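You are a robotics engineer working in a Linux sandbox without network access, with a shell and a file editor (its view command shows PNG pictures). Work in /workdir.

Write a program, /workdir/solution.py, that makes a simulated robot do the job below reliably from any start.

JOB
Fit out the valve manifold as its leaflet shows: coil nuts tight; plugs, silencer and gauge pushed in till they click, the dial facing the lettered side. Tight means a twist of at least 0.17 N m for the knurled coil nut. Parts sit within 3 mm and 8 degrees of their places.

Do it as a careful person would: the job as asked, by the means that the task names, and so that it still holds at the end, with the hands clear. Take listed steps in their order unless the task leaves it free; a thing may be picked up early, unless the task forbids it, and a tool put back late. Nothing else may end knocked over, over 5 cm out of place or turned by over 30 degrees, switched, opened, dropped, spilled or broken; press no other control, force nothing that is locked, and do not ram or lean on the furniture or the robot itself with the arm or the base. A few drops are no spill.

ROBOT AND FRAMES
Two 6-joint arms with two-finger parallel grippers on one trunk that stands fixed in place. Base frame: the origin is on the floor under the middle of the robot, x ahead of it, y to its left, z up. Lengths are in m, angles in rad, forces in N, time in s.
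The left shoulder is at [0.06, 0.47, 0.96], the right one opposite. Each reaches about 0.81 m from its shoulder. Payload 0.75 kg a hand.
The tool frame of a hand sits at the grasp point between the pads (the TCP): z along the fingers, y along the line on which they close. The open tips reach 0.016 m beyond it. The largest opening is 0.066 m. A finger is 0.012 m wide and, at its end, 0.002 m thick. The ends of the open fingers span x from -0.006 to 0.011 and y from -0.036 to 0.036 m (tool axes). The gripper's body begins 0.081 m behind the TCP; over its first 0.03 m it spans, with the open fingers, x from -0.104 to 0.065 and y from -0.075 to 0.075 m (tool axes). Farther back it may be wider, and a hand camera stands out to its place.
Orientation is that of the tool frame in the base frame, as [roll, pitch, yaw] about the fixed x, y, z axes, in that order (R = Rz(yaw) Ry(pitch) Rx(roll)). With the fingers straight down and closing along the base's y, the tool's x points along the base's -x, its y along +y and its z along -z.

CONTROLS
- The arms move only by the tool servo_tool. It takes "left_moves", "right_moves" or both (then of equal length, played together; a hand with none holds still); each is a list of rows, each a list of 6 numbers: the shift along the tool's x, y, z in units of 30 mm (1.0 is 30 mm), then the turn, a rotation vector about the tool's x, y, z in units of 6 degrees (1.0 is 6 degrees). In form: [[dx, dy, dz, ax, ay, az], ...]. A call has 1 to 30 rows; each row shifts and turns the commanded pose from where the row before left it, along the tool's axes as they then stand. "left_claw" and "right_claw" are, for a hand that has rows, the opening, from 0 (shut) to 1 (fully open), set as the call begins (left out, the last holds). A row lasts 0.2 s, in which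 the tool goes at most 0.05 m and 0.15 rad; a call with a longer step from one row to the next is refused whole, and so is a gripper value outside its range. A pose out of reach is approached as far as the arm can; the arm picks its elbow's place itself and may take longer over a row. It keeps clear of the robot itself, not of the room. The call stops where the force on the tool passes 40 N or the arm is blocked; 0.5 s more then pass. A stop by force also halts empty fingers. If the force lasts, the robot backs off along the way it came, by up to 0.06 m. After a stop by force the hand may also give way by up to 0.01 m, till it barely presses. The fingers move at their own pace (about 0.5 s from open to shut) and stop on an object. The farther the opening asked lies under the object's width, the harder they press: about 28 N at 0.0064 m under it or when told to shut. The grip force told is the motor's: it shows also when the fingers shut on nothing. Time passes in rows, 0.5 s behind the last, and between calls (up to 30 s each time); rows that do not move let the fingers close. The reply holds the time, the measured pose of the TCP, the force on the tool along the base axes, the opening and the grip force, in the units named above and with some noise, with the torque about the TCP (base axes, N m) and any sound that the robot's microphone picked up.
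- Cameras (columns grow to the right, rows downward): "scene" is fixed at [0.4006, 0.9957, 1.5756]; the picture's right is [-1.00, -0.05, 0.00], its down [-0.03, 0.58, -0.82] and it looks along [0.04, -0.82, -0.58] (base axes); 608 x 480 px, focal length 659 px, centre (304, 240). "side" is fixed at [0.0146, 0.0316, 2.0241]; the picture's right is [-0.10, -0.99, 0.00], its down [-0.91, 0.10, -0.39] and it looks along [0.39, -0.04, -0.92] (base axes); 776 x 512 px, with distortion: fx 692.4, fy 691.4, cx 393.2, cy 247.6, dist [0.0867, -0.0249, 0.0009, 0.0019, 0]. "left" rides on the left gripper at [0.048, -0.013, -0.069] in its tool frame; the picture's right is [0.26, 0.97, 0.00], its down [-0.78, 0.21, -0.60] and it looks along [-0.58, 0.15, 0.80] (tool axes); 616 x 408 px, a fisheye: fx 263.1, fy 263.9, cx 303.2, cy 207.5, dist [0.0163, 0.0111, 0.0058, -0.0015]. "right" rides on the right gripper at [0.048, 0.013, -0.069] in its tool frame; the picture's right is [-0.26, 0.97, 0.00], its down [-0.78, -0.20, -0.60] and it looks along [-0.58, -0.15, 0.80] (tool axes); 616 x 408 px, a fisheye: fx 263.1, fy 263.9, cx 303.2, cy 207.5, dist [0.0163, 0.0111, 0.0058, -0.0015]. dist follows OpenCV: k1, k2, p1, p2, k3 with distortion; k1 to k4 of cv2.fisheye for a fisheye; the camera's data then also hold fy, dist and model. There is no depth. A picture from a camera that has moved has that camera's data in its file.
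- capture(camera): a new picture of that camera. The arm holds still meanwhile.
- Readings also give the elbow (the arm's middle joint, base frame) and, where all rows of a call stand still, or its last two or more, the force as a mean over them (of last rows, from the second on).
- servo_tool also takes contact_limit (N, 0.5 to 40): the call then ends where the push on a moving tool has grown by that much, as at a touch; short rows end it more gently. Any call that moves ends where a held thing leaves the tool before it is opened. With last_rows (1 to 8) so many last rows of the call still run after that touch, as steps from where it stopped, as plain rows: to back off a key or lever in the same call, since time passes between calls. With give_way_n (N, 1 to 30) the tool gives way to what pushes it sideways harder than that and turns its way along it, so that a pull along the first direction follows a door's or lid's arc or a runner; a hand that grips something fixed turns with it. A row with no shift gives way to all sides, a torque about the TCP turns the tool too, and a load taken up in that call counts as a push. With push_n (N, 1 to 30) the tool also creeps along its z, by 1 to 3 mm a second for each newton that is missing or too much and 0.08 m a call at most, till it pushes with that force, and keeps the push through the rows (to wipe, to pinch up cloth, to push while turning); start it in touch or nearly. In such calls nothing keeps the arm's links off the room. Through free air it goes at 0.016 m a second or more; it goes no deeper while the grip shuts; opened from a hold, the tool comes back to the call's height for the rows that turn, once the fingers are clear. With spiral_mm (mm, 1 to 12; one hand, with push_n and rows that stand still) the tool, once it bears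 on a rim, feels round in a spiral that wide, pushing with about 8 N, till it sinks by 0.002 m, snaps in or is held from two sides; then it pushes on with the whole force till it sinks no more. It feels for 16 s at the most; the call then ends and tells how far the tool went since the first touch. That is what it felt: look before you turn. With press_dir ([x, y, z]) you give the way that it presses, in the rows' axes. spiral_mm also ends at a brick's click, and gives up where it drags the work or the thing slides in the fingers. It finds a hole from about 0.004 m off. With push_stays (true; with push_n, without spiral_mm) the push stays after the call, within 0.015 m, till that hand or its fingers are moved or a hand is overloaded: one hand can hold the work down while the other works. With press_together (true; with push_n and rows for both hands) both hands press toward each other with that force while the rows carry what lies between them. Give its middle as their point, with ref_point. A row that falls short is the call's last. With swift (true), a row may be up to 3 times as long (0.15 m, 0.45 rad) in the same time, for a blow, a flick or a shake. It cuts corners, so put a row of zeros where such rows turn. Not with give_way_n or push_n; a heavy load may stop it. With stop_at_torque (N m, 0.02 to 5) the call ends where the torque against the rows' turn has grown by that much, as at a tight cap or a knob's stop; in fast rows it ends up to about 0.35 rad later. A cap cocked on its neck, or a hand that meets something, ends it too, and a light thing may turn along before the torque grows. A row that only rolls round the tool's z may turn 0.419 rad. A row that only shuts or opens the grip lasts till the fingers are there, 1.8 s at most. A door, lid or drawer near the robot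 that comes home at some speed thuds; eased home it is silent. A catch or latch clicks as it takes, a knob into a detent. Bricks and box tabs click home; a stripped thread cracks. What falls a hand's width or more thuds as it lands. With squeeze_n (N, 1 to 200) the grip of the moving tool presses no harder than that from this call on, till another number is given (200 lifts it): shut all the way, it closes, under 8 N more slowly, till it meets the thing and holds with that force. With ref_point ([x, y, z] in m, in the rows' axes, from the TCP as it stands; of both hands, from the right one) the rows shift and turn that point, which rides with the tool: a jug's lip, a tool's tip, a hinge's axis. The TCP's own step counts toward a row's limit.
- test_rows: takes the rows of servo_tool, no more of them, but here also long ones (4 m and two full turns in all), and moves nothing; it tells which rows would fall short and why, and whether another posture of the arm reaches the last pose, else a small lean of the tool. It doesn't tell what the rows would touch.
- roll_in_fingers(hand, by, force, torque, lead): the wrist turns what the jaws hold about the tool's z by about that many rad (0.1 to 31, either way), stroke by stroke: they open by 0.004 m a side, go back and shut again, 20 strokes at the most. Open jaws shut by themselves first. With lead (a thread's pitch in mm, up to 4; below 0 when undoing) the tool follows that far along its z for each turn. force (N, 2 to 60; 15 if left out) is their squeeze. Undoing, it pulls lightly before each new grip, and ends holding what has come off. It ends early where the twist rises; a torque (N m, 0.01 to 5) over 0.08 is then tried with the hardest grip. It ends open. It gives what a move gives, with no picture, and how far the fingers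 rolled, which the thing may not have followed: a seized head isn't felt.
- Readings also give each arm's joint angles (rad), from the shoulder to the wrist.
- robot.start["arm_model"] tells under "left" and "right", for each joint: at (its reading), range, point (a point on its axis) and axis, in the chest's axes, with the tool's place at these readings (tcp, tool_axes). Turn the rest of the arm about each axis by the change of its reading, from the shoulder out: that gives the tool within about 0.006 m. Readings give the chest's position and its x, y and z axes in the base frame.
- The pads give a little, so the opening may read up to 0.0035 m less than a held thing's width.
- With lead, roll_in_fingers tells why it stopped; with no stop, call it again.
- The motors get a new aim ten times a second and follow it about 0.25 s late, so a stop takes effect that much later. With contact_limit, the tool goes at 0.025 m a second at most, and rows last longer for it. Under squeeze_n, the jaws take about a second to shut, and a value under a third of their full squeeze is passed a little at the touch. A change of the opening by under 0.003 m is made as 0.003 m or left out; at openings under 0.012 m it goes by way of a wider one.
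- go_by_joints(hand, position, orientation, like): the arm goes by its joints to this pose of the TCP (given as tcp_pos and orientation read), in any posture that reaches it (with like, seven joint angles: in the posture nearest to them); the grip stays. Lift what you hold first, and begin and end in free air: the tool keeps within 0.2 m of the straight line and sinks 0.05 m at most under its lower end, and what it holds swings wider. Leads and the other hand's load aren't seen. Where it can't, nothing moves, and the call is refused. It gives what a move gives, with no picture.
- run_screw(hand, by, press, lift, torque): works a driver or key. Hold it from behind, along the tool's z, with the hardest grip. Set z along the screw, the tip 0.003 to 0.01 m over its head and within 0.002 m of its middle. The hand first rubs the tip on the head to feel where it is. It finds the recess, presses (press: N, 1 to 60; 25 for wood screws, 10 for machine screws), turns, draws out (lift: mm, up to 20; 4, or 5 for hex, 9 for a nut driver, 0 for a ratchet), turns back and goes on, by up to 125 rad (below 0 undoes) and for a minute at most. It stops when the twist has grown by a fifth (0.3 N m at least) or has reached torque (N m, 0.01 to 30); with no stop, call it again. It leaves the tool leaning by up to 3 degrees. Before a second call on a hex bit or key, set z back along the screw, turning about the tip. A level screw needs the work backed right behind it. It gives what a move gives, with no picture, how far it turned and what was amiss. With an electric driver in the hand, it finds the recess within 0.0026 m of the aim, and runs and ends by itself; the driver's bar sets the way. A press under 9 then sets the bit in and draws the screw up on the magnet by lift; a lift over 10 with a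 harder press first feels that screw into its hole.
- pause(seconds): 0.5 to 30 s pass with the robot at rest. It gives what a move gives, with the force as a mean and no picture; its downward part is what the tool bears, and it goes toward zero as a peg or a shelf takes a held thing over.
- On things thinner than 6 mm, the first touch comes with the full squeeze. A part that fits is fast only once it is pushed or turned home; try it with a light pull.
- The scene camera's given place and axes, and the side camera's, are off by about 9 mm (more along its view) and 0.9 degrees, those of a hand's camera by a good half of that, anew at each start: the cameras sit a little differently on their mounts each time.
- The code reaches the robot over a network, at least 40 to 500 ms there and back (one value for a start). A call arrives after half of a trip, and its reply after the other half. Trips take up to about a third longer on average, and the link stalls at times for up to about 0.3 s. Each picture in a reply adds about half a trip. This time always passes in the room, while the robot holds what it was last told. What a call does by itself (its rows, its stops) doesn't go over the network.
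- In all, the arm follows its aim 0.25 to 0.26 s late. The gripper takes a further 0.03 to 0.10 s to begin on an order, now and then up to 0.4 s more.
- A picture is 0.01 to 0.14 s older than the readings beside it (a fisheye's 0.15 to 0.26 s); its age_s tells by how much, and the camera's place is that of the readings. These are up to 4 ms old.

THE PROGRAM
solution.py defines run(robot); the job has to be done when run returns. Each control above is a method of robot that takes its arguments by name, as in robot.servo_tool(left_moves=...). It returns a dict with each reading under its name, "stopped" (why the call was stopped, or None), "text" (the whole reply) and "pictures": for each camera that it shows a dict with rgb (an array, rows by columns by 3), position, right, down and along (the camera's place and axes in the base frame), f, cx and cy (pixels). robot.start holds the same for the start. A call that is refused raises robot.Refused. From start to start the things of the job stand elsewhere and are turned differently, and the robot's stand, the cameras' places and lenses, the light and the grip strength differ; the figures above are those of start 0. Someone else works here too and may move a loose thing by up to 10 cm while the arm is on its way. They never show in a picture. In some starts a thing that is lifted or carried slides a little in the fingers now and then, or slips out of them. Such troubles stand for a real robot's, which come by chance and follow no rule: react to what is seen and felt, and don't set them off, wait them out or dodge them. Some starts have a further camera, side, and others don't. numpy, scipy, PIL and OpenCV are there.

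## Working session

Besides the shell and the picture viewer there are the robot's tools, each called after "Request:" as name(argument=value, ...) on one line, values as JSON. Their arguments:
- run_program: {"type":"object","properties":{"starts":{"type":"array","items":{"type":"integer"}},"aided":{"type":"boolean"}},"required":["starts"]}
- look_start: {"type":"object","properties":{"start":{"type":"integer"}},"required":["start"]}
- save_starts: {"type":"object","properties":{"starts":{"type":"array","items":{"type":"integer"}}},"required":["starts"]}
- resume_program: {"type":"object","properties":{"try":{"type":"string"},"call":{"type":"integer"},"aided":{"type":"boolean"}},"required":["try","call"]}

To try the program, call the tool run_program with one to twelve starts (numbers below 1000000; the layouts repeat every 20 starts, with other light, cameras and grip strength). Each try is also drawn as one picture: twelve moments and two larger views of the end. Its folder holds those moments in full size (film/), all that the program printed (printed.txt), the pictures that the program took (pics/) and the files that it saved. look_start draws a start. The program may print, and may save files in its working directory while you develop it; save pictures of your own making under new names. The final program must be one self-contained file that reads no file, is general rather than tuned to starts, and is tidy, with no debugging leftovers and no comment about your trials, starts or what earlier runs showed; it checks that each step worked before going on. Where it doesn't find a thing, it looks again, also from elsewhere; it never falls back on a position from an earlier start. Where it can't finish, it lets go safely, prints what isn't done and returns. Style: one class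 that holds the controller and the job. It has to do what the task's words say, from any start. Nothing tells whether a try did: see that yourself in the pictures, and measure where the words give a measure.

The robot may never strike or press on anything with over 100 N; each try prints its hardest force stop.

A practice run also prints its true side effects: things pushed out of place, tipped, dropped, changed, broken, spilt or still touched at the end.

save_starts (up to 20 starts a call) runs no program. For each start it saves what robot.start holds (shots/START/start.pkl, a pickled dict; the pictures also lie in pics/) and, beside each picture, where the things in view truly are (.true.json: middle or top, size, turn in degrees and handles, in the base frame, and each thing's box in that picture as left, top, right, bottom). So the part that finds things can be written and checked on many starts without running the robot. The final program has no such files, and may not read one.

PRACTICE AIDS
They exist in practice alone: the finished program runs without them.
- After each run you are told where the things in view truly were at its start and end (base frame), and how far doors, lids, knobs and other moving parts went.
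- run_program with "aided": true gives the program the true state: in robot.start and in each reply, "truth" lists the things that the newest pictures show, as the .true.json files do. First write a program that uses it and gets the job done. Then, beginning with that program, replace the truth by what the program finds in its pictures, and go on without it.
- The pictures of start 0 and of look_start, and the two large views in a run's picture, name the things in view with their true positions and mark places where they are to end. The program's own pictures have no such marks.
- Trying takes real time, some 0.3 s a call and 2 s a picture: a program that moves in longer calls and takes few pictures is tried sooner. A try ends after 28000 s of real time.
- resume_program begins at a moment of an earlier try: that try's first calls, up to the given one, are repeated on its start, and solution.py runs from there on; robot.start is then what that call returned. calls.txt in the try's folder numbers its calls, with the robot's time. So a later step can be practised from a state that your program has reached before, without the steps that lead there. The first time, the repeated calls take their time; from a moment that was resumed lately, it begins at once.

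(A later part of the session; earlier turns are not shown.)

```bash
cd /workdir/dev; cat vis.py; cat job1.py
```

```text
# ---------------------------------------------------------------- fitting shapes to pictures

def pixel_rates(view, seen, pose):
    """How far each edge point moves along its normal for each small move of the shape."""
    points = apply(pose, seen.points)
    rates = np.stack([np.sum((project(view, points + 1e-5 * axis) - seen.pixels) * seen.normals, 1)
                      for axis in pose[:3, :3].T], 1) / 1e-5
    return np.c_[rates, np.cross(seen.points, rates)]


def refine(view, shape, pose, guess, covariance, covers=(), reaches=(4, 3, 2, 1.5)):
    """Pull a shape's pose onto the picture's edges; the guess holds it by its covariance."""
    prior = np.linalg.inv(covariance)
    evidence, support, count = np.zeros((6, 6)), 0.0, 0
    for reach in reaches:
        seen = outline(view, shape, pose, covers)
        count = len(seen.points)
        if count < 12:
            return Record(pose=guess, covariance=covariance, evidence=0 * evidence, support=0.0, count=count)
        offsets, clarity = match_edges(view, seen, reach)
        rates = pixel_rates(view, seen, pose)
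        drift, step = step_of(inverse(guess) @ pose), np.zeros(6)
        for width in (reach, reach / 2, max(reach / 4, 0.5)):
            weights = clarity / (1 + ((offsets - rates @ step) / width) ** 2) ** 2
            evidence = rates.T @ (rates * weights[:, None])
            step = np.linalg.solve(evidence + prior, rates.T @ (weights * offsets) - prior @ drift)
        support = float(np.mean(np.minimum(2 * clarity, 1) * (np.abs(offsets - rates @ step) < 0.9)))
        pose = pose @ nudge(step)
    return Record(pose=pose, covariance=np.linalg.inv(evidence + prior), evidence=evidence,
                  support=support, count=count)


def slopes(view):
    if not hasattr(view, "slopes"):
        smooth = [cv2.GaussianBlur(channel, (0, 0), 1.2) for channel in view.channels]
        view.slopes = np.stack([np.stack(np.gradient(s)[::-1], -1) / view.contrast[..., None] for s in smooth])
    return view.slopes


def slide(view, shape, pose, radius, covers=(), keep=1):
    """The best few poses that a shift across the picture, by up to radius pixels, gives."""
    seen = outline(view, shape, pose, covers)
    if len(seen.points) < 12:
        return []
    some = slice(None, None, len(seen.points) // 300 + 1)
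    steps = np.arange(-(radius // 2), radius // 2 + 1) * 2
    shifts = np.stack(np.meshgrid(steps, steps), -1)
    spots = np.clip(np.rint(seen.pixels[some] + shifts[:, :, None]).astype(int), 0, view.size - 1)
    drop = -np.sum(slopes(view)[seen.tints[some], spots[..., 1], spots[..., 0]] * seen.normals[some], -1)
    scores = np.clip(np.where(seen.tints[some] == ANY, 0.5 * np.abs(drop), drop), -0.3, 1).mean(-1).astype(np.float32)
    peaks = np.argwhere(scores >= cv2.dilate(scores, np.ones((5, 5), np.uint8)))
    peaks = sorted(peaks, key=lambda peak: -scores[tuple(peak)])[:keep]
    middle = apply(pose, seen.points.mean(0))
    aim = project(view, middle)
    return [(scores[tuple(peak)],
             frame(rays(view, aim + shifts[tuple(peak)]) * np.linalg.norm(middle) - middle) @ pose) for peak in peaks]


def locate(view, shape, guess, covariance, covers=(), radius=12, variants=None, tries=2):
    """Search round a guess (or variants of it) and refine the likeliest matches."""
    found = [match for pose in variants or [guess] for match in slide(view, shape, pose, radius, covers, tries)]
    found = [pose for _, pose in sorted(found, key=lambda match: -match[0])[:tries]] or [guess]
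    fits = [refine(view, shape, pose, guess, covariance, covers) for pose in found]
    return max(fits, key=lambda fit: fit.support)


def spread(shift, angle):
    return np.diag(np.r_[np.broadcast_to(shift, 3) * MM, np.broadcast_to(angle, 3) * DEG] ** 2)


# ---------------------------------------------------------------- the kit, in mm

PORTS = {"P": (-30, 66, 3), "A": (-30, 18, 4), "B": (-30, -24, 4), "R": (-30, -66, 5)}
STEMS = [(22, 56), (22, 0), (22, -56)]
BLOCK_TOP, PORT_TOP, STEM_TOP = 40, 51.3, 85
DIAL, NEEDLE = np.array([-11.3, 0, 29.5]), -45.6 * DEG  # the gauge's dial: its middle, and where its needle rests
HOLDER_RIM = np.array([25, 29, 0]) * MM  # how far the holder of the push-in parts reaches beyond them


def manifold_shape():
    shape = [box((-54, 54), (-108, 108), (0, 7.8), DARK, creases=UNSEEN, spacing=3),
             box((-47.7, 47.5), (-87.8, 87.8), (7.8, BLOCK_TOP), ANY, spacing=3),
             box((-9, 9), (87.8, 100), (15, 32), UNSEEN, creases=UNSEEN)]
    for x, y, bore in PORTS.values():
        shape += [drum(x, y, (BLOCK_TOP, 49.5), bore + 4.3, ANY, sides=20, creases=UNSEEN),
                  drum(x, y, (49.5, PORT_TOP), bore + 5.2, BLUE, creases=UNSEEN),
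                  disc(x, y, PORT_TOP, bore + 0.2, ANY, sides=16)]
    for x, y in STEMS:
        shape += [drum(x, y, (BLOCK_TOP, 73.8), 6.4, ANY, creases=UNSEEN),
                  drum(x, y, (73.8, 76), (6.4, 3), UNSEEN, sides=12, creases=UNSEEN),
                  drum(x, y, (76, STEM_TOP), 3, ANY, sides=12, creases=UNSEEN)]
        shape += [box((x - 13.7, x + 13.7), (y + side * 16, y + side * 20), (BLOCK_TOP, 44), DARK, creases=UNSEEN)
                  for side in (-1, 1)]
    return shape


def finger_shape(opening):
    """Both fingers in the tool's frame: the wedges that show sharp edges, and the bulk behind."""
    shape = []
    for side in (1, -1):
        def section(x, y, z):
            return [(a, side * (opening / MM / 2 + b), z)
                    for a, b in ((x[0], y[0]), (x[1], y[0]), (x[1], y[1]), (x[0], y[1]))]
        root = section((-22.6, 19), (5.75, 26.7), -40)
        wedge = solid(section((-2.1, 7.8), (0.05, 1.7), 16.6), root, DARK, creases=UNSEEN)
        wedge.edges[wedge.edges[:, 2] < -34 * MM, 12] = UNSEEN
        shape += [wedge, solid(section((-22.6, 23), (5.75, 30), -40), section((-30, 32), (7, 40), -90),
                               UNSEEN, creases=UNSEEN)]
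    return shape


@lru_cache(maxsize=None)
def hand_shape(opening):
    """The fingers, the camera and the gripper's body, in the tool's frame."""
    return finger_shape(opening) + [box((28, 78), (-34, 34), (-100, -60), UNSEEN, spacing=5),
                                    box((-104, 65), (-75, 75), (-111, -81), UNSEEN, spacing=10)]


def coil_shape():
    return [box((-15.75, 15.75), (-14.75, 14.75), (0, 36.05), DARK, creases=UNSEEN),
            box((15.75, 29.3), (-11.45, 11.45), (6.2, 30.1), BRASS, creases=UNSEEN),
            box((-15.8, -15.75), (-10.2, 10.2), (12.5, 25), LIGHT, creases=UNSEEN),
            disc(0, 0, -0.02, 6.83, DARK, sides=20), disc(0, 0, 36.05, 6.83, DARK, sides=20)]


def turned_shape(tint, *tiers):
    """A round part, from tiers of (heights, radii)."""
    return [drum(0, 0, heights, radii, tint, sides=56, creases=UNSEEN, spacing=1) for heights, radii in tiers]


def nut_shape():
    return (turned_shape(BRASS, ((0, 2.3), 8.4), ((2.3, 4), (10.5, 12)), ((4, 12), 12), ((12, 13.3), (12, 10.6)))
            + [disc(0, 0, -0.02, 8.3, ANY, sides=48), disc(0, 0, -0.04, 4.2, DARK, sides=20),
               disc(0, 0, 13.3, 4.2, DARK, sides=20)])


def plug_shape():
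    return turned_shape(RED, ((0.15, 3.15), 7.8), ((3.15, 17.6), 6.4), ((17.6, 19.9), 7.86))


def silencer_shape():
    return turned_shape(BRASS, ((0, 5.8), 9.28), ((5.8, 28.65), 8.37), ((28.65, 35.6), (8.37, 5.97)))


def gauge_shape():
    return [box((-5.7, 5.7), (-5.7, 5.7), (0.1, 11), BRASS, creases=UNSEEN),
            drum(29.5, 0, (-11.1, 10.4), 19.87, DARK, sides=48, lying=True, creases=UNSEEN),
            drum(29.5, 0, (-11.15, -11.1), 18.2, LIGHT, sides=48, lying=True, creases=UNSEEN)]


def part_kind(name, count, shape, tint, grips, rests, tube=0, pushes=(), **sizes):
    """Grips: (turn, offset along x, width) for each way to take it; a round part has just one.
    Rests: the turns about x and y with which it can lie. Tube: the radius of its push-in end.
    Pushes: the forces (N) with which to push that home, one after the other.
    Sizes: its height and half width, how high its foot waits above the mat, how far above its
    seat it first meets the manifold, and how high over its foot the fingers take it."""
    whole = shape + (turned_shape(RED if tint == RED else BRASS, ((-11, 0), tube)) if tube else [])
    return Record(name=name, count=count, shape=shape, whole=whole, tint=tint, tube=tube, pushes=pushes,
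                  round=len(grips) == 1,
                  grips=[(yaw * DEG, offset * MM, width * MM) for yaw, offset, width in grips],
                  rests=[frame(axes=turn([x * DEG, y * DEG, 0])) for x, y in rests],
                  **{key: value * MM for key, value in sizes.items()})


COIL = part_kind("coil", 3, coil_shape(), DARK, [(0, 0, 29.5), (180, 0, 29.5), (90, 6.8, 45), (-90, 6.8, 45)],
                 [(0, 0), (90, 0), (-90, 0), (0, -90), (0, 90), (180, 0)],
                 height=36, radius=16, waits=0, meets=45, waist=21)
NUT = part_kind("coil nut", 3, nut_shape(), BRASS, [(0, 0, 24)], [(0, 0), (0, 90), (0, 180)],
                height=13.3, radius=12, waits=0, meets=9, waist=8)
PLUG = part_kind("plug", 2, plug_shape(), RED, [(0, 0, 14)], [(0, 90)], tube=3.9, pushes=(25, 28, 30),
                 height=20, radius=7, waits=19.7, meets=11, waist=10.5)
SILENCER = part_kind("silencer", 1, silencer_shape(), BRASS, [(0, 0, 16.7)], [(0, 92)], tube=4.9, pushes=(22, 24, 30),
                     height=35.6, radius=8.5, waits=19.7, meets=11, waist=15)
GAUGE = part_kind("gauge", 1, gauge_shape(), DARK, [(0, 0, 39.7), (180, 0, 39.7), (90, 0, 21.5), (-90, 0, 21.5)],
                  [(0, 90), (0, -90), (65, 0), (-65, 0)], tube=2.9, pushes=(18, 14, 17),
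                  height=49.4, radius=17, waits=19.7, meets=11, waist=28)


COIL.upended, NUT.upended = (frame((0, 0, z * MM), turn([np.pi, 0, 0])) for z in (36.05, 15.6))


def setups(hand):
    """The pairs of hand and station with which to go at a seat: this hand at its own station and, if that
    can't see or take the part, the other hand, and then both with the manifold out of the way."""
    return [(hand, hand), (1 - hand, hand), (hand, 1 - hand), (1 - hand, 1 - hand), (hand, hand)]


def seat_for(kind, name, x, y, z):
    return Record(kind=kind, name=name, pose=frame(np.array([x, y, z]) * MM), setups=setups(1 if kind.tube else 0),
                  approached=False, clicked=False, filled=False)


def loose_part(kind, pose, seat=None, disturbed=False, examined=False):
    """A part that isn't fitted yet. It may sit in a seat, no longer stand as the kit had it,
    or just have been seen from close by."""
    return Record(kind=kind, pose=pose, seat=seat, disturbed=disturbed, examined=examined)


def leaflet():
    """The seats on the manifold, in the order in which the leaflet fills them."""
    seats = [seat_for(kind, "%s %d" % (kind.name, 3 - i), *STEMS[i], z)
             for kind, z in ((COIL, BLOCK_TOP + 0.5), (NUT, 77.3)) for i in (2, 1, 0)]
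    return seats + [seat_for(kind, "%s in port %s" % (kind.name, port), *PORTS[port][:2], PORT_TOP + 1)
                    for kind, port in ((PLUG, "A"), (PLUG, "B"), (SILENCER, "R"), (GAUGE, "P"))]


def lowest(shape, pose):
    return min(apply(pose, part.edges[:, :3])[:, 2].min() for part in shape)


def tilt(pose):
    """How far a pose's z axis is from straight up."""
    return np.arccos(np.clip(pose[2, 2], -1, 1))


def resting(kind, rest, spot, yaw):
    """The pose of a part that lies that way with its middle over a spot on a surface."""
    pose = upright(spot, yaw) @ rest @ frame(-kind.height / 2 * UP)
    return raised(pose, spot[2] - lowest(kind.whole, pose))

    # ------------------------------------------------------------ finding the manifold

    def viewpoints(self, arm, centre):
        """Tool poses from which the hand's camera has a place on the mat in view."""
        toward, side = bearing(arm, centre), np.sign(arm.points[0, 1])
        for back, across, height, yaw, lean in ((0.09, 0, 0.19, 0, 18), (0.15, 0.06, 0.15, -35, 5),
                                                (0.06, -0.05, 0.17, 30, 25), (0.07, 0, 0.15, 0, 25)):
            for more in np.arange(0, 0.3, 0.02):
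                pose = frame(centre + turn([0, 0, toward]) @ [-back - more, across * side, height],
                             hand_axes(toward + side * yaw * DEG, lean * DEG + more))
                if self.joints_for(arm, pose, margin=0.2) is not None:
                    yield pose
                    break

    def survey(self, arm):
        """Look at the manifold from several sides, to learn the errors of the arm and its camera."""
        sights = 0
        for pose in self.viewpoints(arm, self.state[12:15].copy()):
            self.travel(arm, pose)
            view = self.look(arm)
            self.learn_mount(arm, view)
            sights += self.see_manifold(arm, view) is not None
        self.park(arm)
        if sights < 2:
            raise Trouble("the %s hand's camera doesn't find the manifold" % arm.name)

    def sight_manifold(self, arm):
        """The manifold as the hand sees it from here, or else from higher up."""
        seen = self.see_manifold(arm, self.look(arm))
        for pose in self.viewpoints(arm, self.state[12:15].copy()) if seen is None else ():
            self.travel(arm, pose)
            if self.see_manifold(arm, self.look(arm)) is not None:
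                return None
        if seen is None:
            raise Trouble("the manifold is not to be seen")
        return seen

    def park(self, arm):
        goal = frame([0.36, np.sign(arm.points[0, 1]) * 0.42, self.state[14] + PARKED], DOWN)
        if np.linalg.norm((goal - self.pose(arm))[:3, 3]) > 30 * MM:
            self.travel(arm, goal)

    # ------------------------------------------------------------ sliding the manifold

    def expect_manifold(self, pose):
        """The manifold has been moved, to about this pose."""
        self.state[[12, 13, 15]] = pose[0, 3], pose[1, 3], heading(pose)
        self.doubt += np.diag(np.r_[np.zeros(12), 0.02, 0.02, 0.0005, 0.1] ** 2)

    def haul(self, start, end, shares):
        """Take the manifold from one pose to another, leading the soft joints by the pull that it takes."""
        holds = [inverse(start) @ self.pose(arm) for arm in self.arms]
        way, swing = (end - start)[:2, 3], wrap(heading(end) - heading(start))
        force = SLIDING_FORCE + 0.2 * len(self.fitted())
        pulls = [np.r_[share * force * unit(way), LIFT] for share in shares]
        count = int(np.linalg.norm(way) / 0.02) + 1
        for share in np.r_[0, 1:count + 1, count] / count:
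            place = upright(start[:3, 3] + np.r_[share * way, 0], heading(start) + share * swing)
            plans, rates = [], []
            for arm, hold, pull in zip(self.arms, holds, pulls):
                joints = self.reach(arm, place @ hold)
                motion, (low, high) = forward(arm, joints)[1], play(arm, joints)
                lead = np.where(np.linalg.solve(motion, np.r_[way, 0, 0, 0, 0]) > 0, high, low)
                aim = joints + lead + SOFTNESS * (pull @ motion[:3])
                plans.append((arm, np.linspace(arm.aim, aim, 8)[1:]))
                rates.append(motion[:3])
                arm.straining = True
            if self.drive(*plans)["stopped"]:
                break
            for arm, hold, pull, rate in zip(self.arms, holds, pulls, rates):
                if share == 0:
                    hold[:3, 3] = (inverse(start) @ self.pose(arm))[:3, 3]
                miss = (place @ hold - self.pose(arm))[:3, 3]
                pull[:2] += 0.6 * np.linalg.solve((rate * SOFTNESS @ rate.T)[:2, :2] + 0.5 * MM * np.eye(2), miss[:2])
                pull[:2] /= max(1, np.linalg.norm(pull[:2]) / (1.6 * force))
                pull[2] = np.clip(LIFT + 0.5 * miss[2] / MM, 0, 2 * LIFT)
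                self.note('   miss', miss * 1000, 'pull', pull)
        for arm in self.arms:
            arm.straining = False
        self.drive(*[(arm, np.linspace(arm.aim, arm.joints + play(arm, arm.joints).mean(0), 4)[1:])
                     for arm in self.arms])
        shift = np.mean([self.pose(arm) - start @ hold for arm, hold in zip(self.arms, holds)], 0)[:3, 3]
        self.expect_manifold(frame(shift) @ start)

    def hover(self, arm, hold):
        """Bring the hand before a place on the manifold. Returns the manifold as the hand sees it."""
        for _ in range(4):
            goal = self.manifold() @ hold @ frame((0, 0, -40 * MM))
            if np.linalg.norm((goal - self.pose(arm))[:3, 3]) > 15 * MM:
                self.travel(arm, goal)
            seen = self.sight_manifold(arm)
            if seen is not None and np.linalg.norm((seen @ hold - self.pose(arm))[:3, 3]) < 60 * MM:
                return seen
        raise Trouble("the %s hand can't get to the manifold" % arm.name)

    def lies_at(self, goal, within):
        miss = step_of(inverse(goal) @ self.manifold())
        self.note('slide miss', miss * 1000)
        return np.linalg.norm(miss[:2]) < within and abs(miss[5]) < within / 0.12

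    def slide_manifold(self, *goals, pushing=False):
        """Slide the manifold through these poses with both hands: by the fitting at either end,
        or pushing with the fingers astride its two near corners."""
        if pushing:
            opening, within = 24 * MM, NEAR_HOME
            holds = [frame(np.array([-68, 25, 36]) * MM, hand_axes(-30 * DEG, 33 * DEG)),
                     frame(np.array([-52, -91, 38]) * MM, hand_axes(45 * DEG, 20 * DEG))]
        else:
            opening, within = 34 * MM, 11 * MM
            holds = [frame(np.array([x, y + side * 3, 60]) * MM, hand_axes(-side * np.pi / 2, 35 * DEG))
                     for (x, y, _), side in ((PORTS["P"], 1), (PORTS["R"], -1))]
        for arm in self.arms:
            self.park(arm)
        goals = list(goals)
        for _ in range(5):
            sights = []
            for arm, hold in zip(self.arms, holds):
                self.grip(arm, opening)
                sights.append(self.hover(arm, hold))
                if self.lies_at(goals[-1], within):
                    return
            for arm, hold, seen in zip(self.arms, holds, sights):
                self.go(arm, seen @ hold @ frame((0, 0, -15 * MM)), seen @ hold, stride=0.008)
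                if not pushing:
                    self.grip(arm, 0)
            while pushing or all(12 * MM < arm.opening < 23 * MM for arm in self.arms):
                self.haul(self.manifold(), goals[0], (1.2, 0.8) if pushing else (1, 1))
                if len(goals) == 1 or np.linalg.norm((goals[0] - self.manifold())[:2, 3]) > 15 * MM:
                    break
                goals.pop(0)
            for arm in self.arms:
                self.grip(arm, 36 * MM)
            for arm in self.arms:
                self.go(arm, self.pose(arm) @ frame((0, 0, -40 * MM)))
        raise Trouble("the manifold doesn't slide to its place")
```

```bash
cd /workdir/dev; kill -- -$(cat /tmp/bash_jobs.1000/56378f76c466/pid); sleep 1; free -m; nproc; cat devtools.py; cat t19.py
```

```text
               total        used        free      shared  buff/cache   available
Mem:            3984         357        3290          13         557        3627
Swap:              0           0           0
2
from core import *
import json, pickle
np.set_printoptions(precision=2,suppress=True,linewidth=170)
def load(path):
    p=json.load(open(path[:-4]+'.json')); p['rgb']=cv2.imread(path)[...,::-1]
    return make_view(p)
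COL=[(255,255,0),(0,255,0),(0,255,255),(255,255,255),(255,0,255),(0,128,255)]
def draw(view,seens,sc=3,gain=1.0,rot=True,crop=None):
    im=cv2.resize(np.clip(view.rgb[...,::-1]*gain,0,255).astype(np.uint8),None,fx=sc,fy=sc,interpolation=cv2.INTER_CUBIC)
    for s in seens:
        for p,t in zip(s.pixels,s.tints):
            q=(p+0.5)*sc-0.5
            cv2.circle(im,(int(round(q[0]*16)),int(round(q[1]*16))),14,COL[t],-1,cv2.LINE_AA,4)
    if crop is not None:
        P=np.vstack([s.pixels for s in seens]); a=np.maximum(P.min(0)-crop,0); b=np.minimum(P.max(0)+crop,view.size)
        im=im[int(a[1]*sc):int(b[1]*sc),int(a[0]*sc):int(b[0]*sc)]
    return cv2.rotate(im,cv2.ROTATE_180) if rot and view.model=='fisheye' else im
def tile(ims,out,cols=2):
    H=max(i.shape[0] for i in ims);W=max(i.shape[1] for i in ims)
    ims=[cv2.copyMakeBorder(i,0,H-i.shape[0],0,W-i.shape[1],0) for i in ims]
    while len(ims)%cols: ims.append(ims[0]*0)
    cv2.imwrite(out,np.vstack([np.hstack(ims[i:i+cols]) for i in range(0,len(ims),cols)]))
def bundle(make,par,views,poses,free,reaches=(6,4,3,2,2),covers=None,verbose=True,posesig=None,extra=None):
    """joint fit of shape parameters and poses (object in camera frame)"""
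    par=dict(par); poses=list(poses); p0=list(poses)
    for reach in reaches:
        sh=make(par); n=len(free); N=n+6*len(views); H=np.zeros((N,N)); g=np.zeros(N); rs=[]
        E0=np.vstack([s.edges for s in sh]); dE=[]
        for k in free:
            for eps in (1e-3,-1e-3):
                E=np.vstack([s.edges for s in make({**par,k:par[k]+eps})])
                if len(E)==len(E0): break
            dE.append((E[:,:3]-E0[:,:3])/eps)
        from scipy.spatial import cKDTree
        tr=cKDTree(E0[:,:3])
        for i,(v,T) in enumerate(zip(views,poses)):
            s=outline(v,sh,T,covers[i] if covers else ()); off,w=match_edges(v,s,reach); idx=tr.query(s.points)[1]
            w=w*np.clip(1-(off/(reach+0.5))**2,0,1)**2/(1+(off/1.0)**2)
            J=np.zeros((len(off),N))
            for j in range(n): J[:,j]=np.sum((project(v,apply(T,s.points+dE[j][idx]*0.01))-s.pixels)*s.normals,1)/0.01
            for j in range(6):
                d=np.zeros(6);d[j]=1e-5
                J[:,n+6*i+j]=np.sum((project(v,apply(T@nudge(d),s.points))-s.pixels)*s.normals,1)/1e-5
            H+=J.T@(J*w[:,None]); g+=J.T@(w*off); rs.append((np.sqrt((w*off**2).sum()/w.sum()),np.mean((w>0.1)&(abs(off)<1))))
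            if posesig is not None:
                sl=slice(n+6*i,n+6*i+6); W=np.diag(1/np.array(posesig)**2); H[sl,sl]+=W; g[sl]-=W@step_of(inverse(p0[i])@T)
        H[np.arange(n),np.arange(n)]+=0.5
        d=np.linalg.solve(H+1e-3*np.eye(N),g)
        for j,k in enumerate(free): par[k]+=d[j]
        poses=[T@nudge(d[n+6*i:n+6*i+6]) for i,T in enumerate(poses)]
    if verbose: print(np.array(rs).T); print({k:round(float(par[k]),2) for k in free})
    return par,poses
def run_views(run):
    import glob
    d=sorted(glob.glob('/workdir/runs/%s*'%run))[0]
    log=pickle.load(open(d+'/log.pkl','rb')); f=open(d+'/views.pkl','rb'); out=[]
    while True:
        try: m=pickle.load(f)
        except EOFError: return out
        v=make_view(log[m['i']][2]['pictures'][m['arm']]); v.pose=m['pose']; v.meta=m
        v.covers=moved(finger_shape(m['opening']),m['mount']); out.append(v)
def run_fits(run):
    """fit number -> (name, world pose, view)"""
    import glob,re
    d=sorted(glob.glob('/workdir/runs/%s*'%run))[0]; V=run_views(run); out={}; call=0
    for l in open(d+'/dbg.txt'):
        m=re.match(r' #(\d+)\[',l)
        if m: call=int(m.group(1))
        m=re.match(r'fit(\d+) (.*) sup (\S+) .*\[(.*)\] \[(.*)\]',l)
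        if m:
            v=[v for v in V if v.meta['i']>call][0]
            out[int(m.group(1))]=(m.group(2),frame(np.array(m.group(4).split(),float)*MM,turn(np.array(m.group(5).split(),float)*DEG)),v)
    return out
from devtools import *
import glob,sys
def one(run):
    out=[]
    try: F=run_fits(run)
    except Exception as e: return run+' '+str(e)
    L=open('/workdir/runs/%s/dbg.txt'%run).read()
    import re
    sup={int(a):float(b) for a,b in re.findall(r'^fit(\d+) .*gauge sup (\S+)',L,re.M)}
    for n,(name,pose,v) in F.items():
        if 'gauge' in name and sup[n]>0.5:
            r=[needle(v,p,v.covers) for p in (pose,pose@upright((0,0,0),np.pi))]
            s=' '.join('-' if x is None else '%s%.1f(%.2f,%.1f,%.0f)'%('Y' if x.found else 'n',x.roll/DEG,x.top,*x.spreads) for x in r)
            out.append('%d%s:%s'%(n,name[0],s))
    return run[:3]+'_'+run[9:]+' '+' | '.join(out[:int(sys.argv[2])])
if __name__=='__main__':
    from multiprocessing import Pool
    print('\n'.join(Pool(2).map(one,[d.split('/')[-1] for d in sorted(glob.glob('/workdir/runs/%s*'%sys.argv[1]))])))
```

```bash
cd /workdir/dev; cat ctl.py; cat dbg.py; cat rec.py xt.py
```

```text
class Trouble(Exception):
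    """A step did not go as it should."""


class ManifoldFitter:
    """Drives the two arms by what their cameras see, and fits out the manifold."""

    def __init__(self, robot):
        self.robot = robot
        self.arms = [self.make_arm(name, index) for index, name in enumerate(("left", "right"))]
        self.body = manifold_shape()
        self.seats = leaflet()
        self.loose, self.holder_spots, self.taken = [], [], Counter()
        self.shaken = False
        self.home = self.lost_at = None
        # What is estimated: six joint offsets for each arm, then the manifold's x, y, z and yaw.
        # Until the manifold is seen, the mat is taken to lie well under the hands.
        self.state = np.r_[np.zeros(14), min(robot.start[arm.name + "_tcp_pos"][2] for arm in self.arms) - PARKED, 0]
        self.doubt = np.diag(np.r_[np.tile([0.015, 0.015, 0.02, 0.05, 0.05, 0.07], 2), 0.1, 0.1, 0.1, 0.5] ** 2)

    # ------------------------------------------------------------ readings

    def make_arm(self, name, index):
        start = self.robot.start
        model, chest = start["arm_model"][name], frame(start["chest position"], np.array(start["chest axes"]).T)
        arm = Record(
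            name=name, index=index, offsets=slice(6 * index, 6 * index + 6), zero=np.array(model["at"])[JOINTS],
            limits=np.array(model["range"])[JOINTS].T, points=apply(chest, model["point"])[JOINTS],
            axes=unit(np.array(model["axis"])[JOINTS] @ chest[:3, :3].T),
            tool=chest @ frame(model["tcp"], Rotation.from_matrix(np.array(model["tool_axes"]).T).as_matrix()),
            straining=False, held=None)
        self.read(arm, start)
        arm.aim = arm.joints
        # The tool's pose in the frame of its camera.
        arm.mount = inverse(make_view(start["pictures"][name]).pose) @ forward(arm, arm.joints)[0]
        arm.mount_doubt = spread((4, 4, 6), 0.4)
        return arm

    def read(self, arm, reply):
        axes = Rotation.from_euler("xyz", reply[arm.name + "_orientation"]).as_matrix()
        joints = np.array(reply[arm.name + "_joint angles"])[JOINTS]
        exact = solve(arm, frame(reply[arm.name + "_tcp_pos"], axes), joints)
        arm.joints = joints if exact is None else exact
        arm.opening = reply[arm.name + "_gripper_width"]
        arm.force = np.array(reply[arm.name + "_wrist_force"])
        arm.torque = np.array(reply[arm.name + "_wrist_torque"])

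    def pose(self, arm):
        """Where the tool truly is, as far as the joint offsets are known."""
        return forward(arm, arm.joints + self.state[arm.offsets])[0]

    def manifold(self):
        return upright(self.state[12:15], self.state[15])

    def fitted(self):
        return [seat for seat in self.seats if seat.filled]

    # ------------------------------------------------------------ motion

    def order(self, control, **arguments):
        """Make one call, and keep track of where each arm's command now lies."""
        reply = getattr(self.robot, control)(**arguments)
        for arm in self.arms:
            self.read(arm, reply)
            if reply["stopped"] and arm.name + "_moves" in arguments:
                arm.aim = arm.joints
            elif not arm.straining:
                arm.aim = arm.joints + np.clip(arm.aim - arm.joints, *play(arm, arm.joints))
        self.note_call(control, arguments, reply)
        for arm in self.arms:
            if arm.held is not None and "snap" in str(reply.get("heard")):
                arm.held.clicked = True
            if arm.held is not None and reply[arm.name + "_gripper_force"] < 8:  # the grip is slack: see how it ends
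                self.read(arm, self.robot.pause(seconds=1.5))
            if arm.held is not None and arm.opening < 3.5 * MM:
                name, self.lost_at, arm.held = arm.held.kind.name, self.pose(arm)[:3, 3], None
                raise Trouble("the %s slipped out of the fingers" % name)
        return reply

    def joints_for(self, arm, goal, margin=0.06):
        """The joint readings that put the tool at the goal; None if it is out of easy reach."""
        swing = bearing(arm, goal[:3, 3]) - bearing(arm, arm.tool[:3, 3])
        seed = np.array([arm.zero[0] + arm.axes[0, 2] * swing, 0.6, 1.1, 0, 1.3, 0])
        seed[5] = turn_of(forward(arm, seed)[0][:3, :3].T @ goal[:3, :3])[2]
        joints = solve(arm, goal, seed)
        if joints is None:
            return None
        joints -= self.state[arm.offsets]
        joints[5] = wrap(joints[5])
        inside = np.all((joints > arm.limits[0] + margin) & (joints < arm.limits[1] - margin))
        return joints if inside and min(joints[2] - STRAIGHT_ELBOW, joints[4] - STRAIGHT_WRIST) > margin else None

    def reach(self, arm, goal):
        joints = self.joints_for(arm, goal, margin=0.02)
        if joints is None:
            raise Trouble("a place is out of the %s arm's reach" % arm.name)
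        return joints

    def path(self, arm, goals, stride):
        """Joint readings along straight lines through the goals."""
        offsets, path = self.state[arm.offsets], [arm.joints]
        for goal in goals:
            first, last = path[-1], self.reach(arm, goal)
            origin = forward(arm, first + offsets)[0][:3, 3]
            count = int(max(np.linalg.norm(goal[:3, 3] - origin) / stride, np.abs(last - first).max() / 0.12)) + 1
            for share in np.arange(1, count + 1) / count:
                seed = first + share * (last - first) + offsets
                between = frame(origin + share * (goal[:3, 3] - origin), forward(arm, seed)[0][:3, :3])
                joints = solve(arm, between, seed)
                path.append((seed if joints is None else joints) - offsets)
        return path[1:]

    def drive(self, *plans, rest=0, **options):
        """Lead the commands of one or both arms through lists of joint angles. Returns the last reply."""
        tracks = [(arm, rows_for(arm, aims)) for arm, aims in plans]
        length = max(len(rows) for _, rows in tracks) + rest
        for first in range(0, length, 30):
            for arm, rows in tracks:
                some = (rows + [([0.0] * 6, rows[-1][1])] * length)[first:min(first + 30, length)]
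                options[arm.name + "_moves"], arm.aim = [row for row, _ in some], some[-1][1]
            reply = self.order("servo_tool", **options)
            if reply["stopped"]:
                break
        return reply

    def move(self, arm, *goals, stride=0.025, free=False, **options):
        """Go through the goals, with each joint's command led by its play. Returns the last reply.
        In free air, the joints that have come a long way one way end at that edge of their play."""
        joints, slack, run, aims = arm.joints, arm.aim - arm.joints, np.zeros(6), []
        for following in self.path(arm, goals, stride):
            low, high = play(arm, following)
            change = np.where(np.abs(following - joints) > 1e-3, following - joints, 0)
            slack = np.where(change > 0, high, np.where(change < 0, low, np.clip(slack, low, high)))
            joints, run = joints + change, np.where(change * run < 0, change, run + change)
            aims.append(following + slack)
        reply = self.drive((arm, aims), **options)
        if free and not reply["stopped"]:
            arm.aim = np.where(np.abs(run) > 0.01, arm.joints + slack, arm.aim)
        return reply

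    def go(self, arm, *goals, **options):
        """A move through free air."""
        reply = self.move(arm, *goals, free=True, **options)
        if arm.held is None and "held thing" in (reply["stopped"] or ""):  # the fingers have merely lost touch
            reply = self.move(arm, *goals, free=True, **options)
        if reply["stopped"]:
            raise Trouble("the %s arm was stopped: %s" % (arm.name, reply["stopped"]))

    def relax(self, arm, **options):
        """Put each joint's command in the middle of its play, so that the hand presses on nothing."""
        self.drive((arm, [arm.joints + play(arm, arm.joints).mean(0)]), rest=1, **options)

    def grip(self, arm, opening, rows=2, **options):
        claw = float(np.clip(opening / OPEN, 0, 1))
        options.update({arm.name + "_moves": [[0.0] * 6] * rows, arm.name + "_claw": claw})
        return self.order("servo_tool", **options)

    def above(self, arm, pose, height):
        """The pose, raised; and drawn toward the shoulder, if it would be out of reach."""
        inward = turn([0, 0, bearing(arm, pose[:3, 3])]) @ [-5 * MM, 0, 0]
        poses = [frame(count * inward + height * UP) @ pose for count in range(12)]
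        return next((pose for pose in poses if self.joints_for(arm, pose, margin=0.03) is not None), poses[0])

    def travel(self, arm, goal, opening=None):
        """Rise above everything on the mat, cross over and come down to the goal."""
        level, here = self.state[14] + CLEAR, self.pose(arm)
        corners = [self.above(arm, pose, level - pose[2, 3]) for pose in (here, goal) if pose[2, 3] < level]
        claw = {} if opening is None else {arm.name + "_claw": float(min(opening / OPEN, 1))}
        self.go(arm, *corners, goal, rest=1, **claw)

    # ------------------------------------------------------------ seeing

    def look(self, arm):
        """A picture from the hand, with the camera's true pose and what the hand hides."""
        view = make_view(self.robot.capture(camera=arm.name)["pictures"][arm.name])
        self.place_view(arm, view)
        self.note_view(arm, view)
        return view

    def place_view(self, arm, view):
        view.pose = self.pose(arm) @ inverse(arm.mount)
        view.covers = moved(finger_shape(arm.opening), arm.mount)

    def learn_mount(self, arm, view):
        """Find where the camera sits on the hand, from the outline of the fingers."""
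        variants = [frame((0, 0, depth * MM)) @ arm.mount for depth in range(-16, 17, 4)]
        fit = locate(view, finger_shape(arm.opening), arm.mount, arm.mount_doubt, radius=30, variants=variants, tries=3)
        self.note("mount", fit.support, step_of(inverse(arm.mount) @ fit.pose) * 1000)
        if fit.support > 0.6:
            arm.mount, arm.mount_doubt = fit.pose, fit.covariance + spread(0.3, 0.02)
            self.place_view(arm, view)
        return fit.support > 0.6

    def solids(self, without=None):
        """The parts on the mat and on the manifold, and their holder, in the room's frame."""
        placed = [(part.kind, part.pose) for part in self.loose if part is not without]
        placed += [(seat.kind, self.manifold() @ seat.pose) for seat in self.fitted()]
        solids = [solid for kind, pose in placed for solid in moved(kind.shape, pose)]
        if self.holder_spots:
            low, high = np.min(self.holder_spots, 0) - HOLDER_RIM, np.max(self.holder_spots, 0) + HOLDER_RIM
            low[2], high[2] = low[2] - PLUG.waits, low[2] - 3 * MM
            solids.append(box(*np.c_[low, high] / MM, UNSEEN, spacing=10))
        return solids

    def obstacles(self, without=None):
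        return self.solids(without) + moved(self.body, self.manifold())

    def covers(self, arm, view, without=None):
        """Everything that may hide a part from the camera, in the camera's frame."""
        return view.covers + moved(self.obstacles(without), inverse(view.pose))

    def see_manifold(self, arm, view):
        """The manifold's pose as this picture shows it, or None. It also improves the estimates."""
        covers = view.covers + moved(self.solids(), inverse(view.pose))
        if arm.held is not None:
            covers += moved(arm.held.kind.shape, arm.mount @ arm.held.pose)
        guess = inverse(view.pose) @ self.manifold()
        fit = locate(view, self.body, guess, spread(8, 2), covers, radius=16)
        fit = refine(view, self.body, fit.pose, guess, spread(8, 2), covers, reaches=(3, 2))
        if fit.support < 0.65:
            found = find_manifold(view, view.pose, self.body, view.covers)
            if found is not None:
                found = refine(view, self.body, found.pose, found.pose, spread(8, 2), covers)
                fit = max(fit, found, key=lambda f: f.support)
        self.note_fit("manifold", view, self.body, fit.pose, covers, fit)
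        if fit.support < 0.55 or fit.count < 100:
            return None
        self.absorb(arm, arm.mount, fit)
        self.place_view(arm, view)
        return view.pose @ fit.pose

    def absorb(self, arm, mount, fit):
        """A Kalman step on the joint offsets and the manifold's place, from one sight of it."""
        sight, prior = inverse(mount) @ fit.pose, self.state.copy()

        def miss(state):
            tool = forward(arm, arm.joints + state[arm.offsets])[0]
            return step_of(inverse(upright(state[12:15], state[15])) @ tool @ sight)

        lever = np.stack([step_of(inverse(sight) @ nudge(1e-6 * e) @ sight) for e in np.eye(6)], 1) / 1e-6
        noise = 4 * fit.covariance + lever @ spread(1.0, 0.25) @ lever.T
        loose = np.diag(np.r_[np.zeros(12), 0.05, 0.05, 0, 0.3] ** 2)
        for doubt in (self.doubt, self.doubt + loose):
            state = prior
            for _ in range(3):
                rates = np.stack([miss(state + 1e-6 * e) - miss(state) for e in np.eye(16)], 1) / 1e-6
                surprise = rates @ (state - prior) - miss(state)
                weight = np.linalg.inv(rates @ doubt @ rates.T + noise)
                gain = doubt @ rates.T @ weight
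                state = prior + gain @ surprise
            self.note("absorb", surprise @ weight @ surprise, state[arm.offsets] * 1000, state[12:] * 1000)
            if surprise @ weight @ surprise < 25:
                self.state, self.doubt = state, doubt - gain @ rates @ doubt
                return

    # DEBUG
    def note(self, *a):
        print(*[np.round(x, 2) if isinstance(x, (np.ndarray, float)) else x for x in a])

    def note_call(self, control, arguments, reply):
        assert reply['time'] < 4200, 'TIME CAP'
        extra = {k: v for k, v in arguments.items() if not k.endswith('_moves') and k not in ('hand', 'press_dir')}
        extra = ' '.join('%s=%.2f' % (k.split('_')[-1] if 'claw' in k else k, v) for k, v in extra.items())
        for arm in self.arms:
            if arm.name + '_moves' in arguments or arguments.get('hand') == arm.name:
                self.note(' #%d[%.0f]' % (len(self.robot.log) - 1, reply['time']), arm.name[0], control[:5], len(arguments.get(arm.name + '_moves', [])), extra or '', 'p', np.round(self.pose(arm)[:3, 3] * 1000, 1),
                      'F', np.round(arm.force).astype(int), 'w %.1f' % (arm.opening * 1000), 'g %.0f' % reply[arm.name + '_gripper_force'], 'Tz %.2f' % reply[arm.name + '_wrist_torque'][2], (reply['stopped'] or '')[:90],
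                      *['%s: %s' % (k, reply[k]) for k in reply if not k.startswith(('left', 'right', 'chest', 'stop', 'text', 'time', 'pictures'))])

    def note_fit(self, name, view, shape, pose, covers, fit):
        self.nfit = getattr(self, 'nfit', 0) + 1
        W = view.pose @ pose
        self.note('fit%03d' % self.nfit, name, 'sup', fit.support, getattr(fit, 'like', ''), fit.count, W[:3, 3] * 1000, turn_of(W[:3, :3]) / DEG)
        s = outline(view, shape, pose, covers)
        im = cv2.resize(np.clip(view.rgb[..., ::-1] * 1.3, 0, 255).astype(np.uint8), None, fx=2, fy=2, interpolation=cv2.INTER_CUBIC)
        for p in s.pixels:
            cv2.circle(im, (int((2 * p[0] + .5) * 16), int((2 * p[1] + .5) * 16)), 14, (0, 255, 0), -1, cv2.LINE_AA, 4)
        cv2.imwrite('fit%03d.jpg' % self.nfit, cv2.rotate(im, cv2.ROTATE_180) if view.model == 'fisheye' else im)

    def checkpoint(self, name):
        import pickle
        d = {k: v for k, v in self.__dict__.items() if k not in ('robot', 'body') and not callable(v)}
        class P(pickle.Pickler):
            def persistent_id(s, o):
                return o.name if isinstance(o, Record) and hasattr(o, 'shape') and hasattr(o, 'name') else None
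        P(open('ck_%s.pkl' % name, 'wb')).dump(d)
        print('CHECKPOINT', name, 'call', len(self.robot.log) - 1, 'clock', round(time.time() % 10000))

    @classmethod
    def restore(cls, robot, blob):
        import pickle, base64, io
        class U(pickle.Unpickler):
            def persistent_load(s, n):
                return {k.name: k for k in (COIL, NUT, PLUG, SILENCER, GAUGE)}[n]
        self = cls.__new__(cls)
        self.__dict__.update(U(io.BytesIO(base64.b64decode(blob))).load())
        self.robot, self.body = robot, manifold_shape()
        return self

    def note_view(self, arm, view):
        import pickle
        pickle.dump(dict(i=len(self.robot.log) - 1, arm=arm.name, pose=view.pose, mount=arm.mount, opening=arm.opening, state=self.state.copy(),
                         held=arm.held and (arm.held.kind.name, arm.held.pose)), open('views.pkl', 'ab'))


import pickle, traceback, time, builtins
np.set_printoptions(suppress=True, linewidth=200)
_out = open('dbg.txt', 'w', buffering=1)
def print(*a):
    builtins.print(*a, file=_out)
class Rec:
    def __init__(s, r):
        s.r = r; s.start = r.start; s.Refused = r.Refused; s.log = [('start', {}, r.start)]
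    def __getattr__(s, n):
        def f(**kw):
            o = getattr(s.r, n)(**kw); s.log.append((n, kw, o)); return o
        return f
_run = run
def run(robot):
    r = Rec(robot)
    try: _run(r)
    except Exception: print(traceback.format_exc()[-600:]); builtins.print('CRASH')
    pickle.dump(r.log, open('log.pkl', 'wb'))


def run(robot):
    ManifoldFitter(robot).work()
```

```bash
cd /workdir/dev; cat kin.py; sed -n 1,80p geo.py
```

```text
# ---------------------------------------------------------------- the arms

JOINTS = [0, 1, 3, 4, 5, 6]  # the third listed joint never turns
DOWN = np.diag([-1.0, 1.0, -1.0])
TIP = 16.6 * MM  # from the TCP to the fingertips
STRAIGHT_ELBOW, STRAIGHT_WRIST = 0.21, 0.12  # the least bends with which the arm stays under control
SOFTNESS = np.array([6.4, 3, 2.4, 13, 13, 60]) / 1000  # of each joint, in rad per N m
OPEN = 66 * MM
CLEAR, PARKED = 0.14, 0.25  # heights over the mat: at which the TCP passes over everything, and at which it waits
SLIDING_FORCE, LIFT = 8.0, 3.5  # N for each hand: to slide the bare manifold, and to lighten it meanwhile
NEAR_HOME = 35 * MM  # how near to its first place the manifold is put back
LEAN_COST = 15  # in choosing a grasp, for each rad by which the hand leans
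STATIONS = (0.405, 0.11), (0.425, -0.065)  # where the left and the right hand reach the manifold from above
STROKE = 2.9  # how far the last joint turns to either side
TIGHT = 0.21  # N m: the twist asked for, and what the joint's friction may add to its reading
# In x and y from the manifold's first place: the middle and the half size of the area in which its parts
# are looked for, and spots on either side where one may be set down.
WORK_AREA = (-0.025, 0.0), (0.2, 0.42)
FREE_SPOTS = [(-0.13, 0.285), (0.02, 0.285), (-0.13, 0.22), (-0.06, 0.285), (0.02, 0.22), (-0.06, 0.22)]


def forward(arm, joints):
    """The tool's pose at these joint angles, and its motion for each joint."""
    pose, points, axes = np.eye(4), [], []
    for point, axis, angle in zip(arm.points, arm.axes, joints - arm.zero):
        points.append(apply(pose, point))
        axes.append(pose[:3, :3] @ axis)
        rotation = turn(axis * angle)
        pose = pose @ frame(point - rotation @ point, rotation)
    pose = pose @ arm.tool
    return pose, np.hstack([np.cross(axes, pose[:3, 3] - points), axes]).T


def solve(arm, goal, joints):
    """Joint angles near the given ones that reach the goal; None if there are none."""
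    joints = np.array(joints, float)
    for _ in range(40):
        pose, rates = forward(arm, joints)
        miss = np.r_[goal[:3, 3] - pose[:3, 3], turn_of(goal[:3, :3] @ pose[:3, :3].T)]
        if np.abs(miss).max() < 1e-6:
            return joints
        step = np.linalg.solve(rates.T @ rates + 1e-6 * np.eye(6), rates.T @ miss)
        joints += step / max(1, np.abs(step[:5]).max() / 0.4)
        joints[2] = max(joints[2], STRAIGHT_ELBOW)
    return None


def bearing(arm, point):
    """The direction from the shoulder to a point, seen from above."""
    return np.arctan2(point[1] - arm.points[0, 1], point[0] - arm.points[0, 0])


def play(arm, joints):
    """How far the command runs ahead of each joint when that turns backward and forward."""
    reach = np.linalg.norm((forward(arm, joints)[0][:3, 3] - arm.points[0])[:2])
    return MM * np.array([[-2.5, -63 * reach, -6, -4.5, -6, -4.5], [2.5, 15 * reach, 9, 2.5, 1, 4.5]])


def rows_for(arm, aims):
    """The rows that take the arm's command through these joint angles, each with the angles it leads to."""
    commanded, rows = forward(arm, arm.aim)[0], []
    for aim in aims:
        aim = np.r_[aim[:2], max(aim[2], STRAIGHT_ELBOW), aim[3:]]
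        step = step_of(inverse(commanded) @ forward(arm, aim)[0])
        count = int(max(np.linalg.norm(step[:3]) / 0.045, np.linalg.norm(step[3:]) / 0.14)) + 1
        for share in np.arange(1, count + 1) / count:
            part = inverse(nudge(step * (share - 1 / count))) @ nudge(step * share)
            rows.append(((step_of(part) / np.repeat([30 * MM, 6 * DEG], 3)).tolist(), aim))
        commanded = commanded @ nudge(step)
    return rows


def hand_axes(yaw, lean=0.0):
    """Fingers down with the camera looking along yaw, then leant so that they point that way."""
    return turn([0, 0, yaw]) @ turn([0, -lean, 0]) @ DOWN


# ---------------------------------------------------------------- grasps

def reaching(spot, floor, past=5 * MM):
    """The tool's pose with the fingertips just past a spot (a pose), and kept above a floor."""
    tool = spot @ frame((0, 0, past - TIP))
    corners = apply(tool, [(-6 * MM, 0, TIP), (11 * MM, 0, TIP)])
    return raised(tool, max(floor - corners[:, 2].min(), 0))


def grasps(kind, pose):
    """The proper ways to take a part as it lies: its pose, the tool's pose on it, the width, and a rank."""
    standing, floor, poses = tilt(pose) < 30 * DEG, lowest(kind.shape, pose), [pose]
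    if kind.round and abs(pose[2, 2]) > 0.7:
        poses = [pose @ upright((0, 0, 0), yaw) for yaw in YAWS]
    elif kind.round:
        poses = [pose @ upright((0, 0, 0), np.arctan2(pose[2, 1], pose[2, 0]) + yaw) for yaw in (0, np.pi)]
    for pose, (rank, (yaw, offset, width)) in product(poses, enumerate(kind.grips)):
        for lean in np.arange(-180, 180, 10 if standing else 5) * DEG:
            tool = pose @ frame((offset, 0, kind.waist), hand_axes(yaw, lean))
            if tilt(tool) > 125 * DEG and abs(tool[2, 1]) < 0.4:
                tool = reaching(tool, floor + 3 * MM) if standing else reaching(tool, floor + MM, 7 * MM)
                yield Record(pose=pose, grasp=inverse(pose) @ tool, width=width, rank=rank, rough=False)


def rough_grasps(kind, pose, chance):
    """Ways to get hold of a part from any side and anywhere along it, just to move it elsewhere."""
    points = np.vstack([apply(pose, part.edges[:, :3]) for part in kind.whole])
    for along in (kind.waist, kind.height - 3 * MM, -5 * MM if kind.tube else 3 * MM):
        for yaw, lean in product(YAWS, np.array([0, 15, 29, 36, 43, 50]) * DEG):
            tool = reaching(frame(apply(pose, along * UP), hand_axes(yaw, lean)), points[:, 2].min() + MM)
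            x, y, z = apply(inverse(tool), points).T
            between = y[(z < TIP) & (np.abs(x - 3 * MM) < 5 * MM + 0.35 * (TIP - z))]
            if len(between) and 5 * MM < np.ptp(between) < OPEN - 8 * MM:
                tool = tool @ frame((0, (between.min() + between.max()) / 2, 0))
                rank = (np.ptp(between) + 2 * abs(along - kind.waist)) / (4 * MM) + 3 * chance.random()
                yield Record(pose=pose, grasp=inverse(pose) @ tool, width=np.ptp(between), rank=rank, rough=True)


def best_move(ease, ways, places, spare, most_lean=55 * DEG):
    """The best of the ways to take a part, with so much spare room between the fingers, and to set it at
    one of the places (pose, cost); None if there is none."""
    best = None
    ups, costs = np.reshape([pose[2, :3] for pose, _ in places], (-1, 3)), np.array([cost for _, cost in places])
    for way in sorted(ways, key=lambda way: -tilt(way.pose @ way.grasp)):
        leans = np.arccos(np.clip(-ups @ way.grasp[:3, 2], -1, 1))
        least = np.where(leans < most_lean, costs + LEAN_COST * leans, np.inf)
        start = way.rank + LEAN_COST * (np.pi - tilt(way.pose @ way.grasp))
        for index in np.argsort(least):
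            if start + least[index] >= (np.inf if best is None else best.cost - 0.5):
                break
            start = way.rank + ease(way.pose @ way.grasp, way.width + spare)
            if np.isfinite(start):
                cost = start + costs[index] + ease(places[index][0] @ way.grasp, way.width + 8 * MM)
                if cost < (np.inf if best is None else best.cost):
                    best = Record(cost=cost, end=places[index][0], opening=way.width + spare, **vars(way))
    return best
"""Fit out a valve manifold: coils, coil nuts, blanking plugs, silencer and gauge."""
from collections import Counter
from functools import lru_cache
from itertools import permutations, product
from types import SimpleNamespace as Record

import cv2
import numpy as np
from scipy.ndimage import map_coordinates
from scipy.spatial.transform import Rotation

MM = 0.001
DEG = np.pi / 180
UP = np.array([0.0, 0.0, 1.0])
YAWS = np.arange(24) * 15 * DEG


# ---------------------------------------------------------------- rigid motions

def turn(vector):
    return cv2.Rodrigues(np.asarray(vector, float))[0]


def turn_of(matrix):
    return Rotation.from_matrix(matrix).as_rotvec()


def frame(position=(0, 0, 0), axes=None):
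    pose = np.eye(4)
    pose[:3, 3] = position
    if axes is not None:
        pose[:3, :3] = axes
    return pose


def inverse(pose):
    return frame(-pose[:3, :3].T @ pose[:3, 3], pose[:3, :3].T)


def apply(pose, points):
    return np.asarray(points, float) @ pose[:3, :3].T + pose[:3, 3]


def nudge(step):
    """The pose that a small shift and turn (six numbers) stand for."""
    return frame(step[:3], turn(step[3:]))


def step_of(pose):
    return np.r_[pose[:3, 3], turn_of(pose[:3, :3])]


def unit(vectors):
    return vectors / np.maximum(np.linalg.norm(vectors, axis=-1, keepdims=True), 1e-12)


def wrap(angle, period=2 * np.pi):
    return (angle + period / 2) % period - period / 2


def heading(pose):
    return np.arctan2(pose[1, 0], pose[0, 0])


def raised(pose, height):
    return frame(height * UP) @ pose


def upright(position, yaw):
    return frame(position, turn([0, 0, yaw]))


def untwisted(pose, like):
    """The pose, turned about its own z axis so as to come nearest to another."""
    return pose @ upright((0, 0, 0), heading(inverse(pose) @ like))


# ---------------------------------------------------------------- pictures

def make_view(picture):
```

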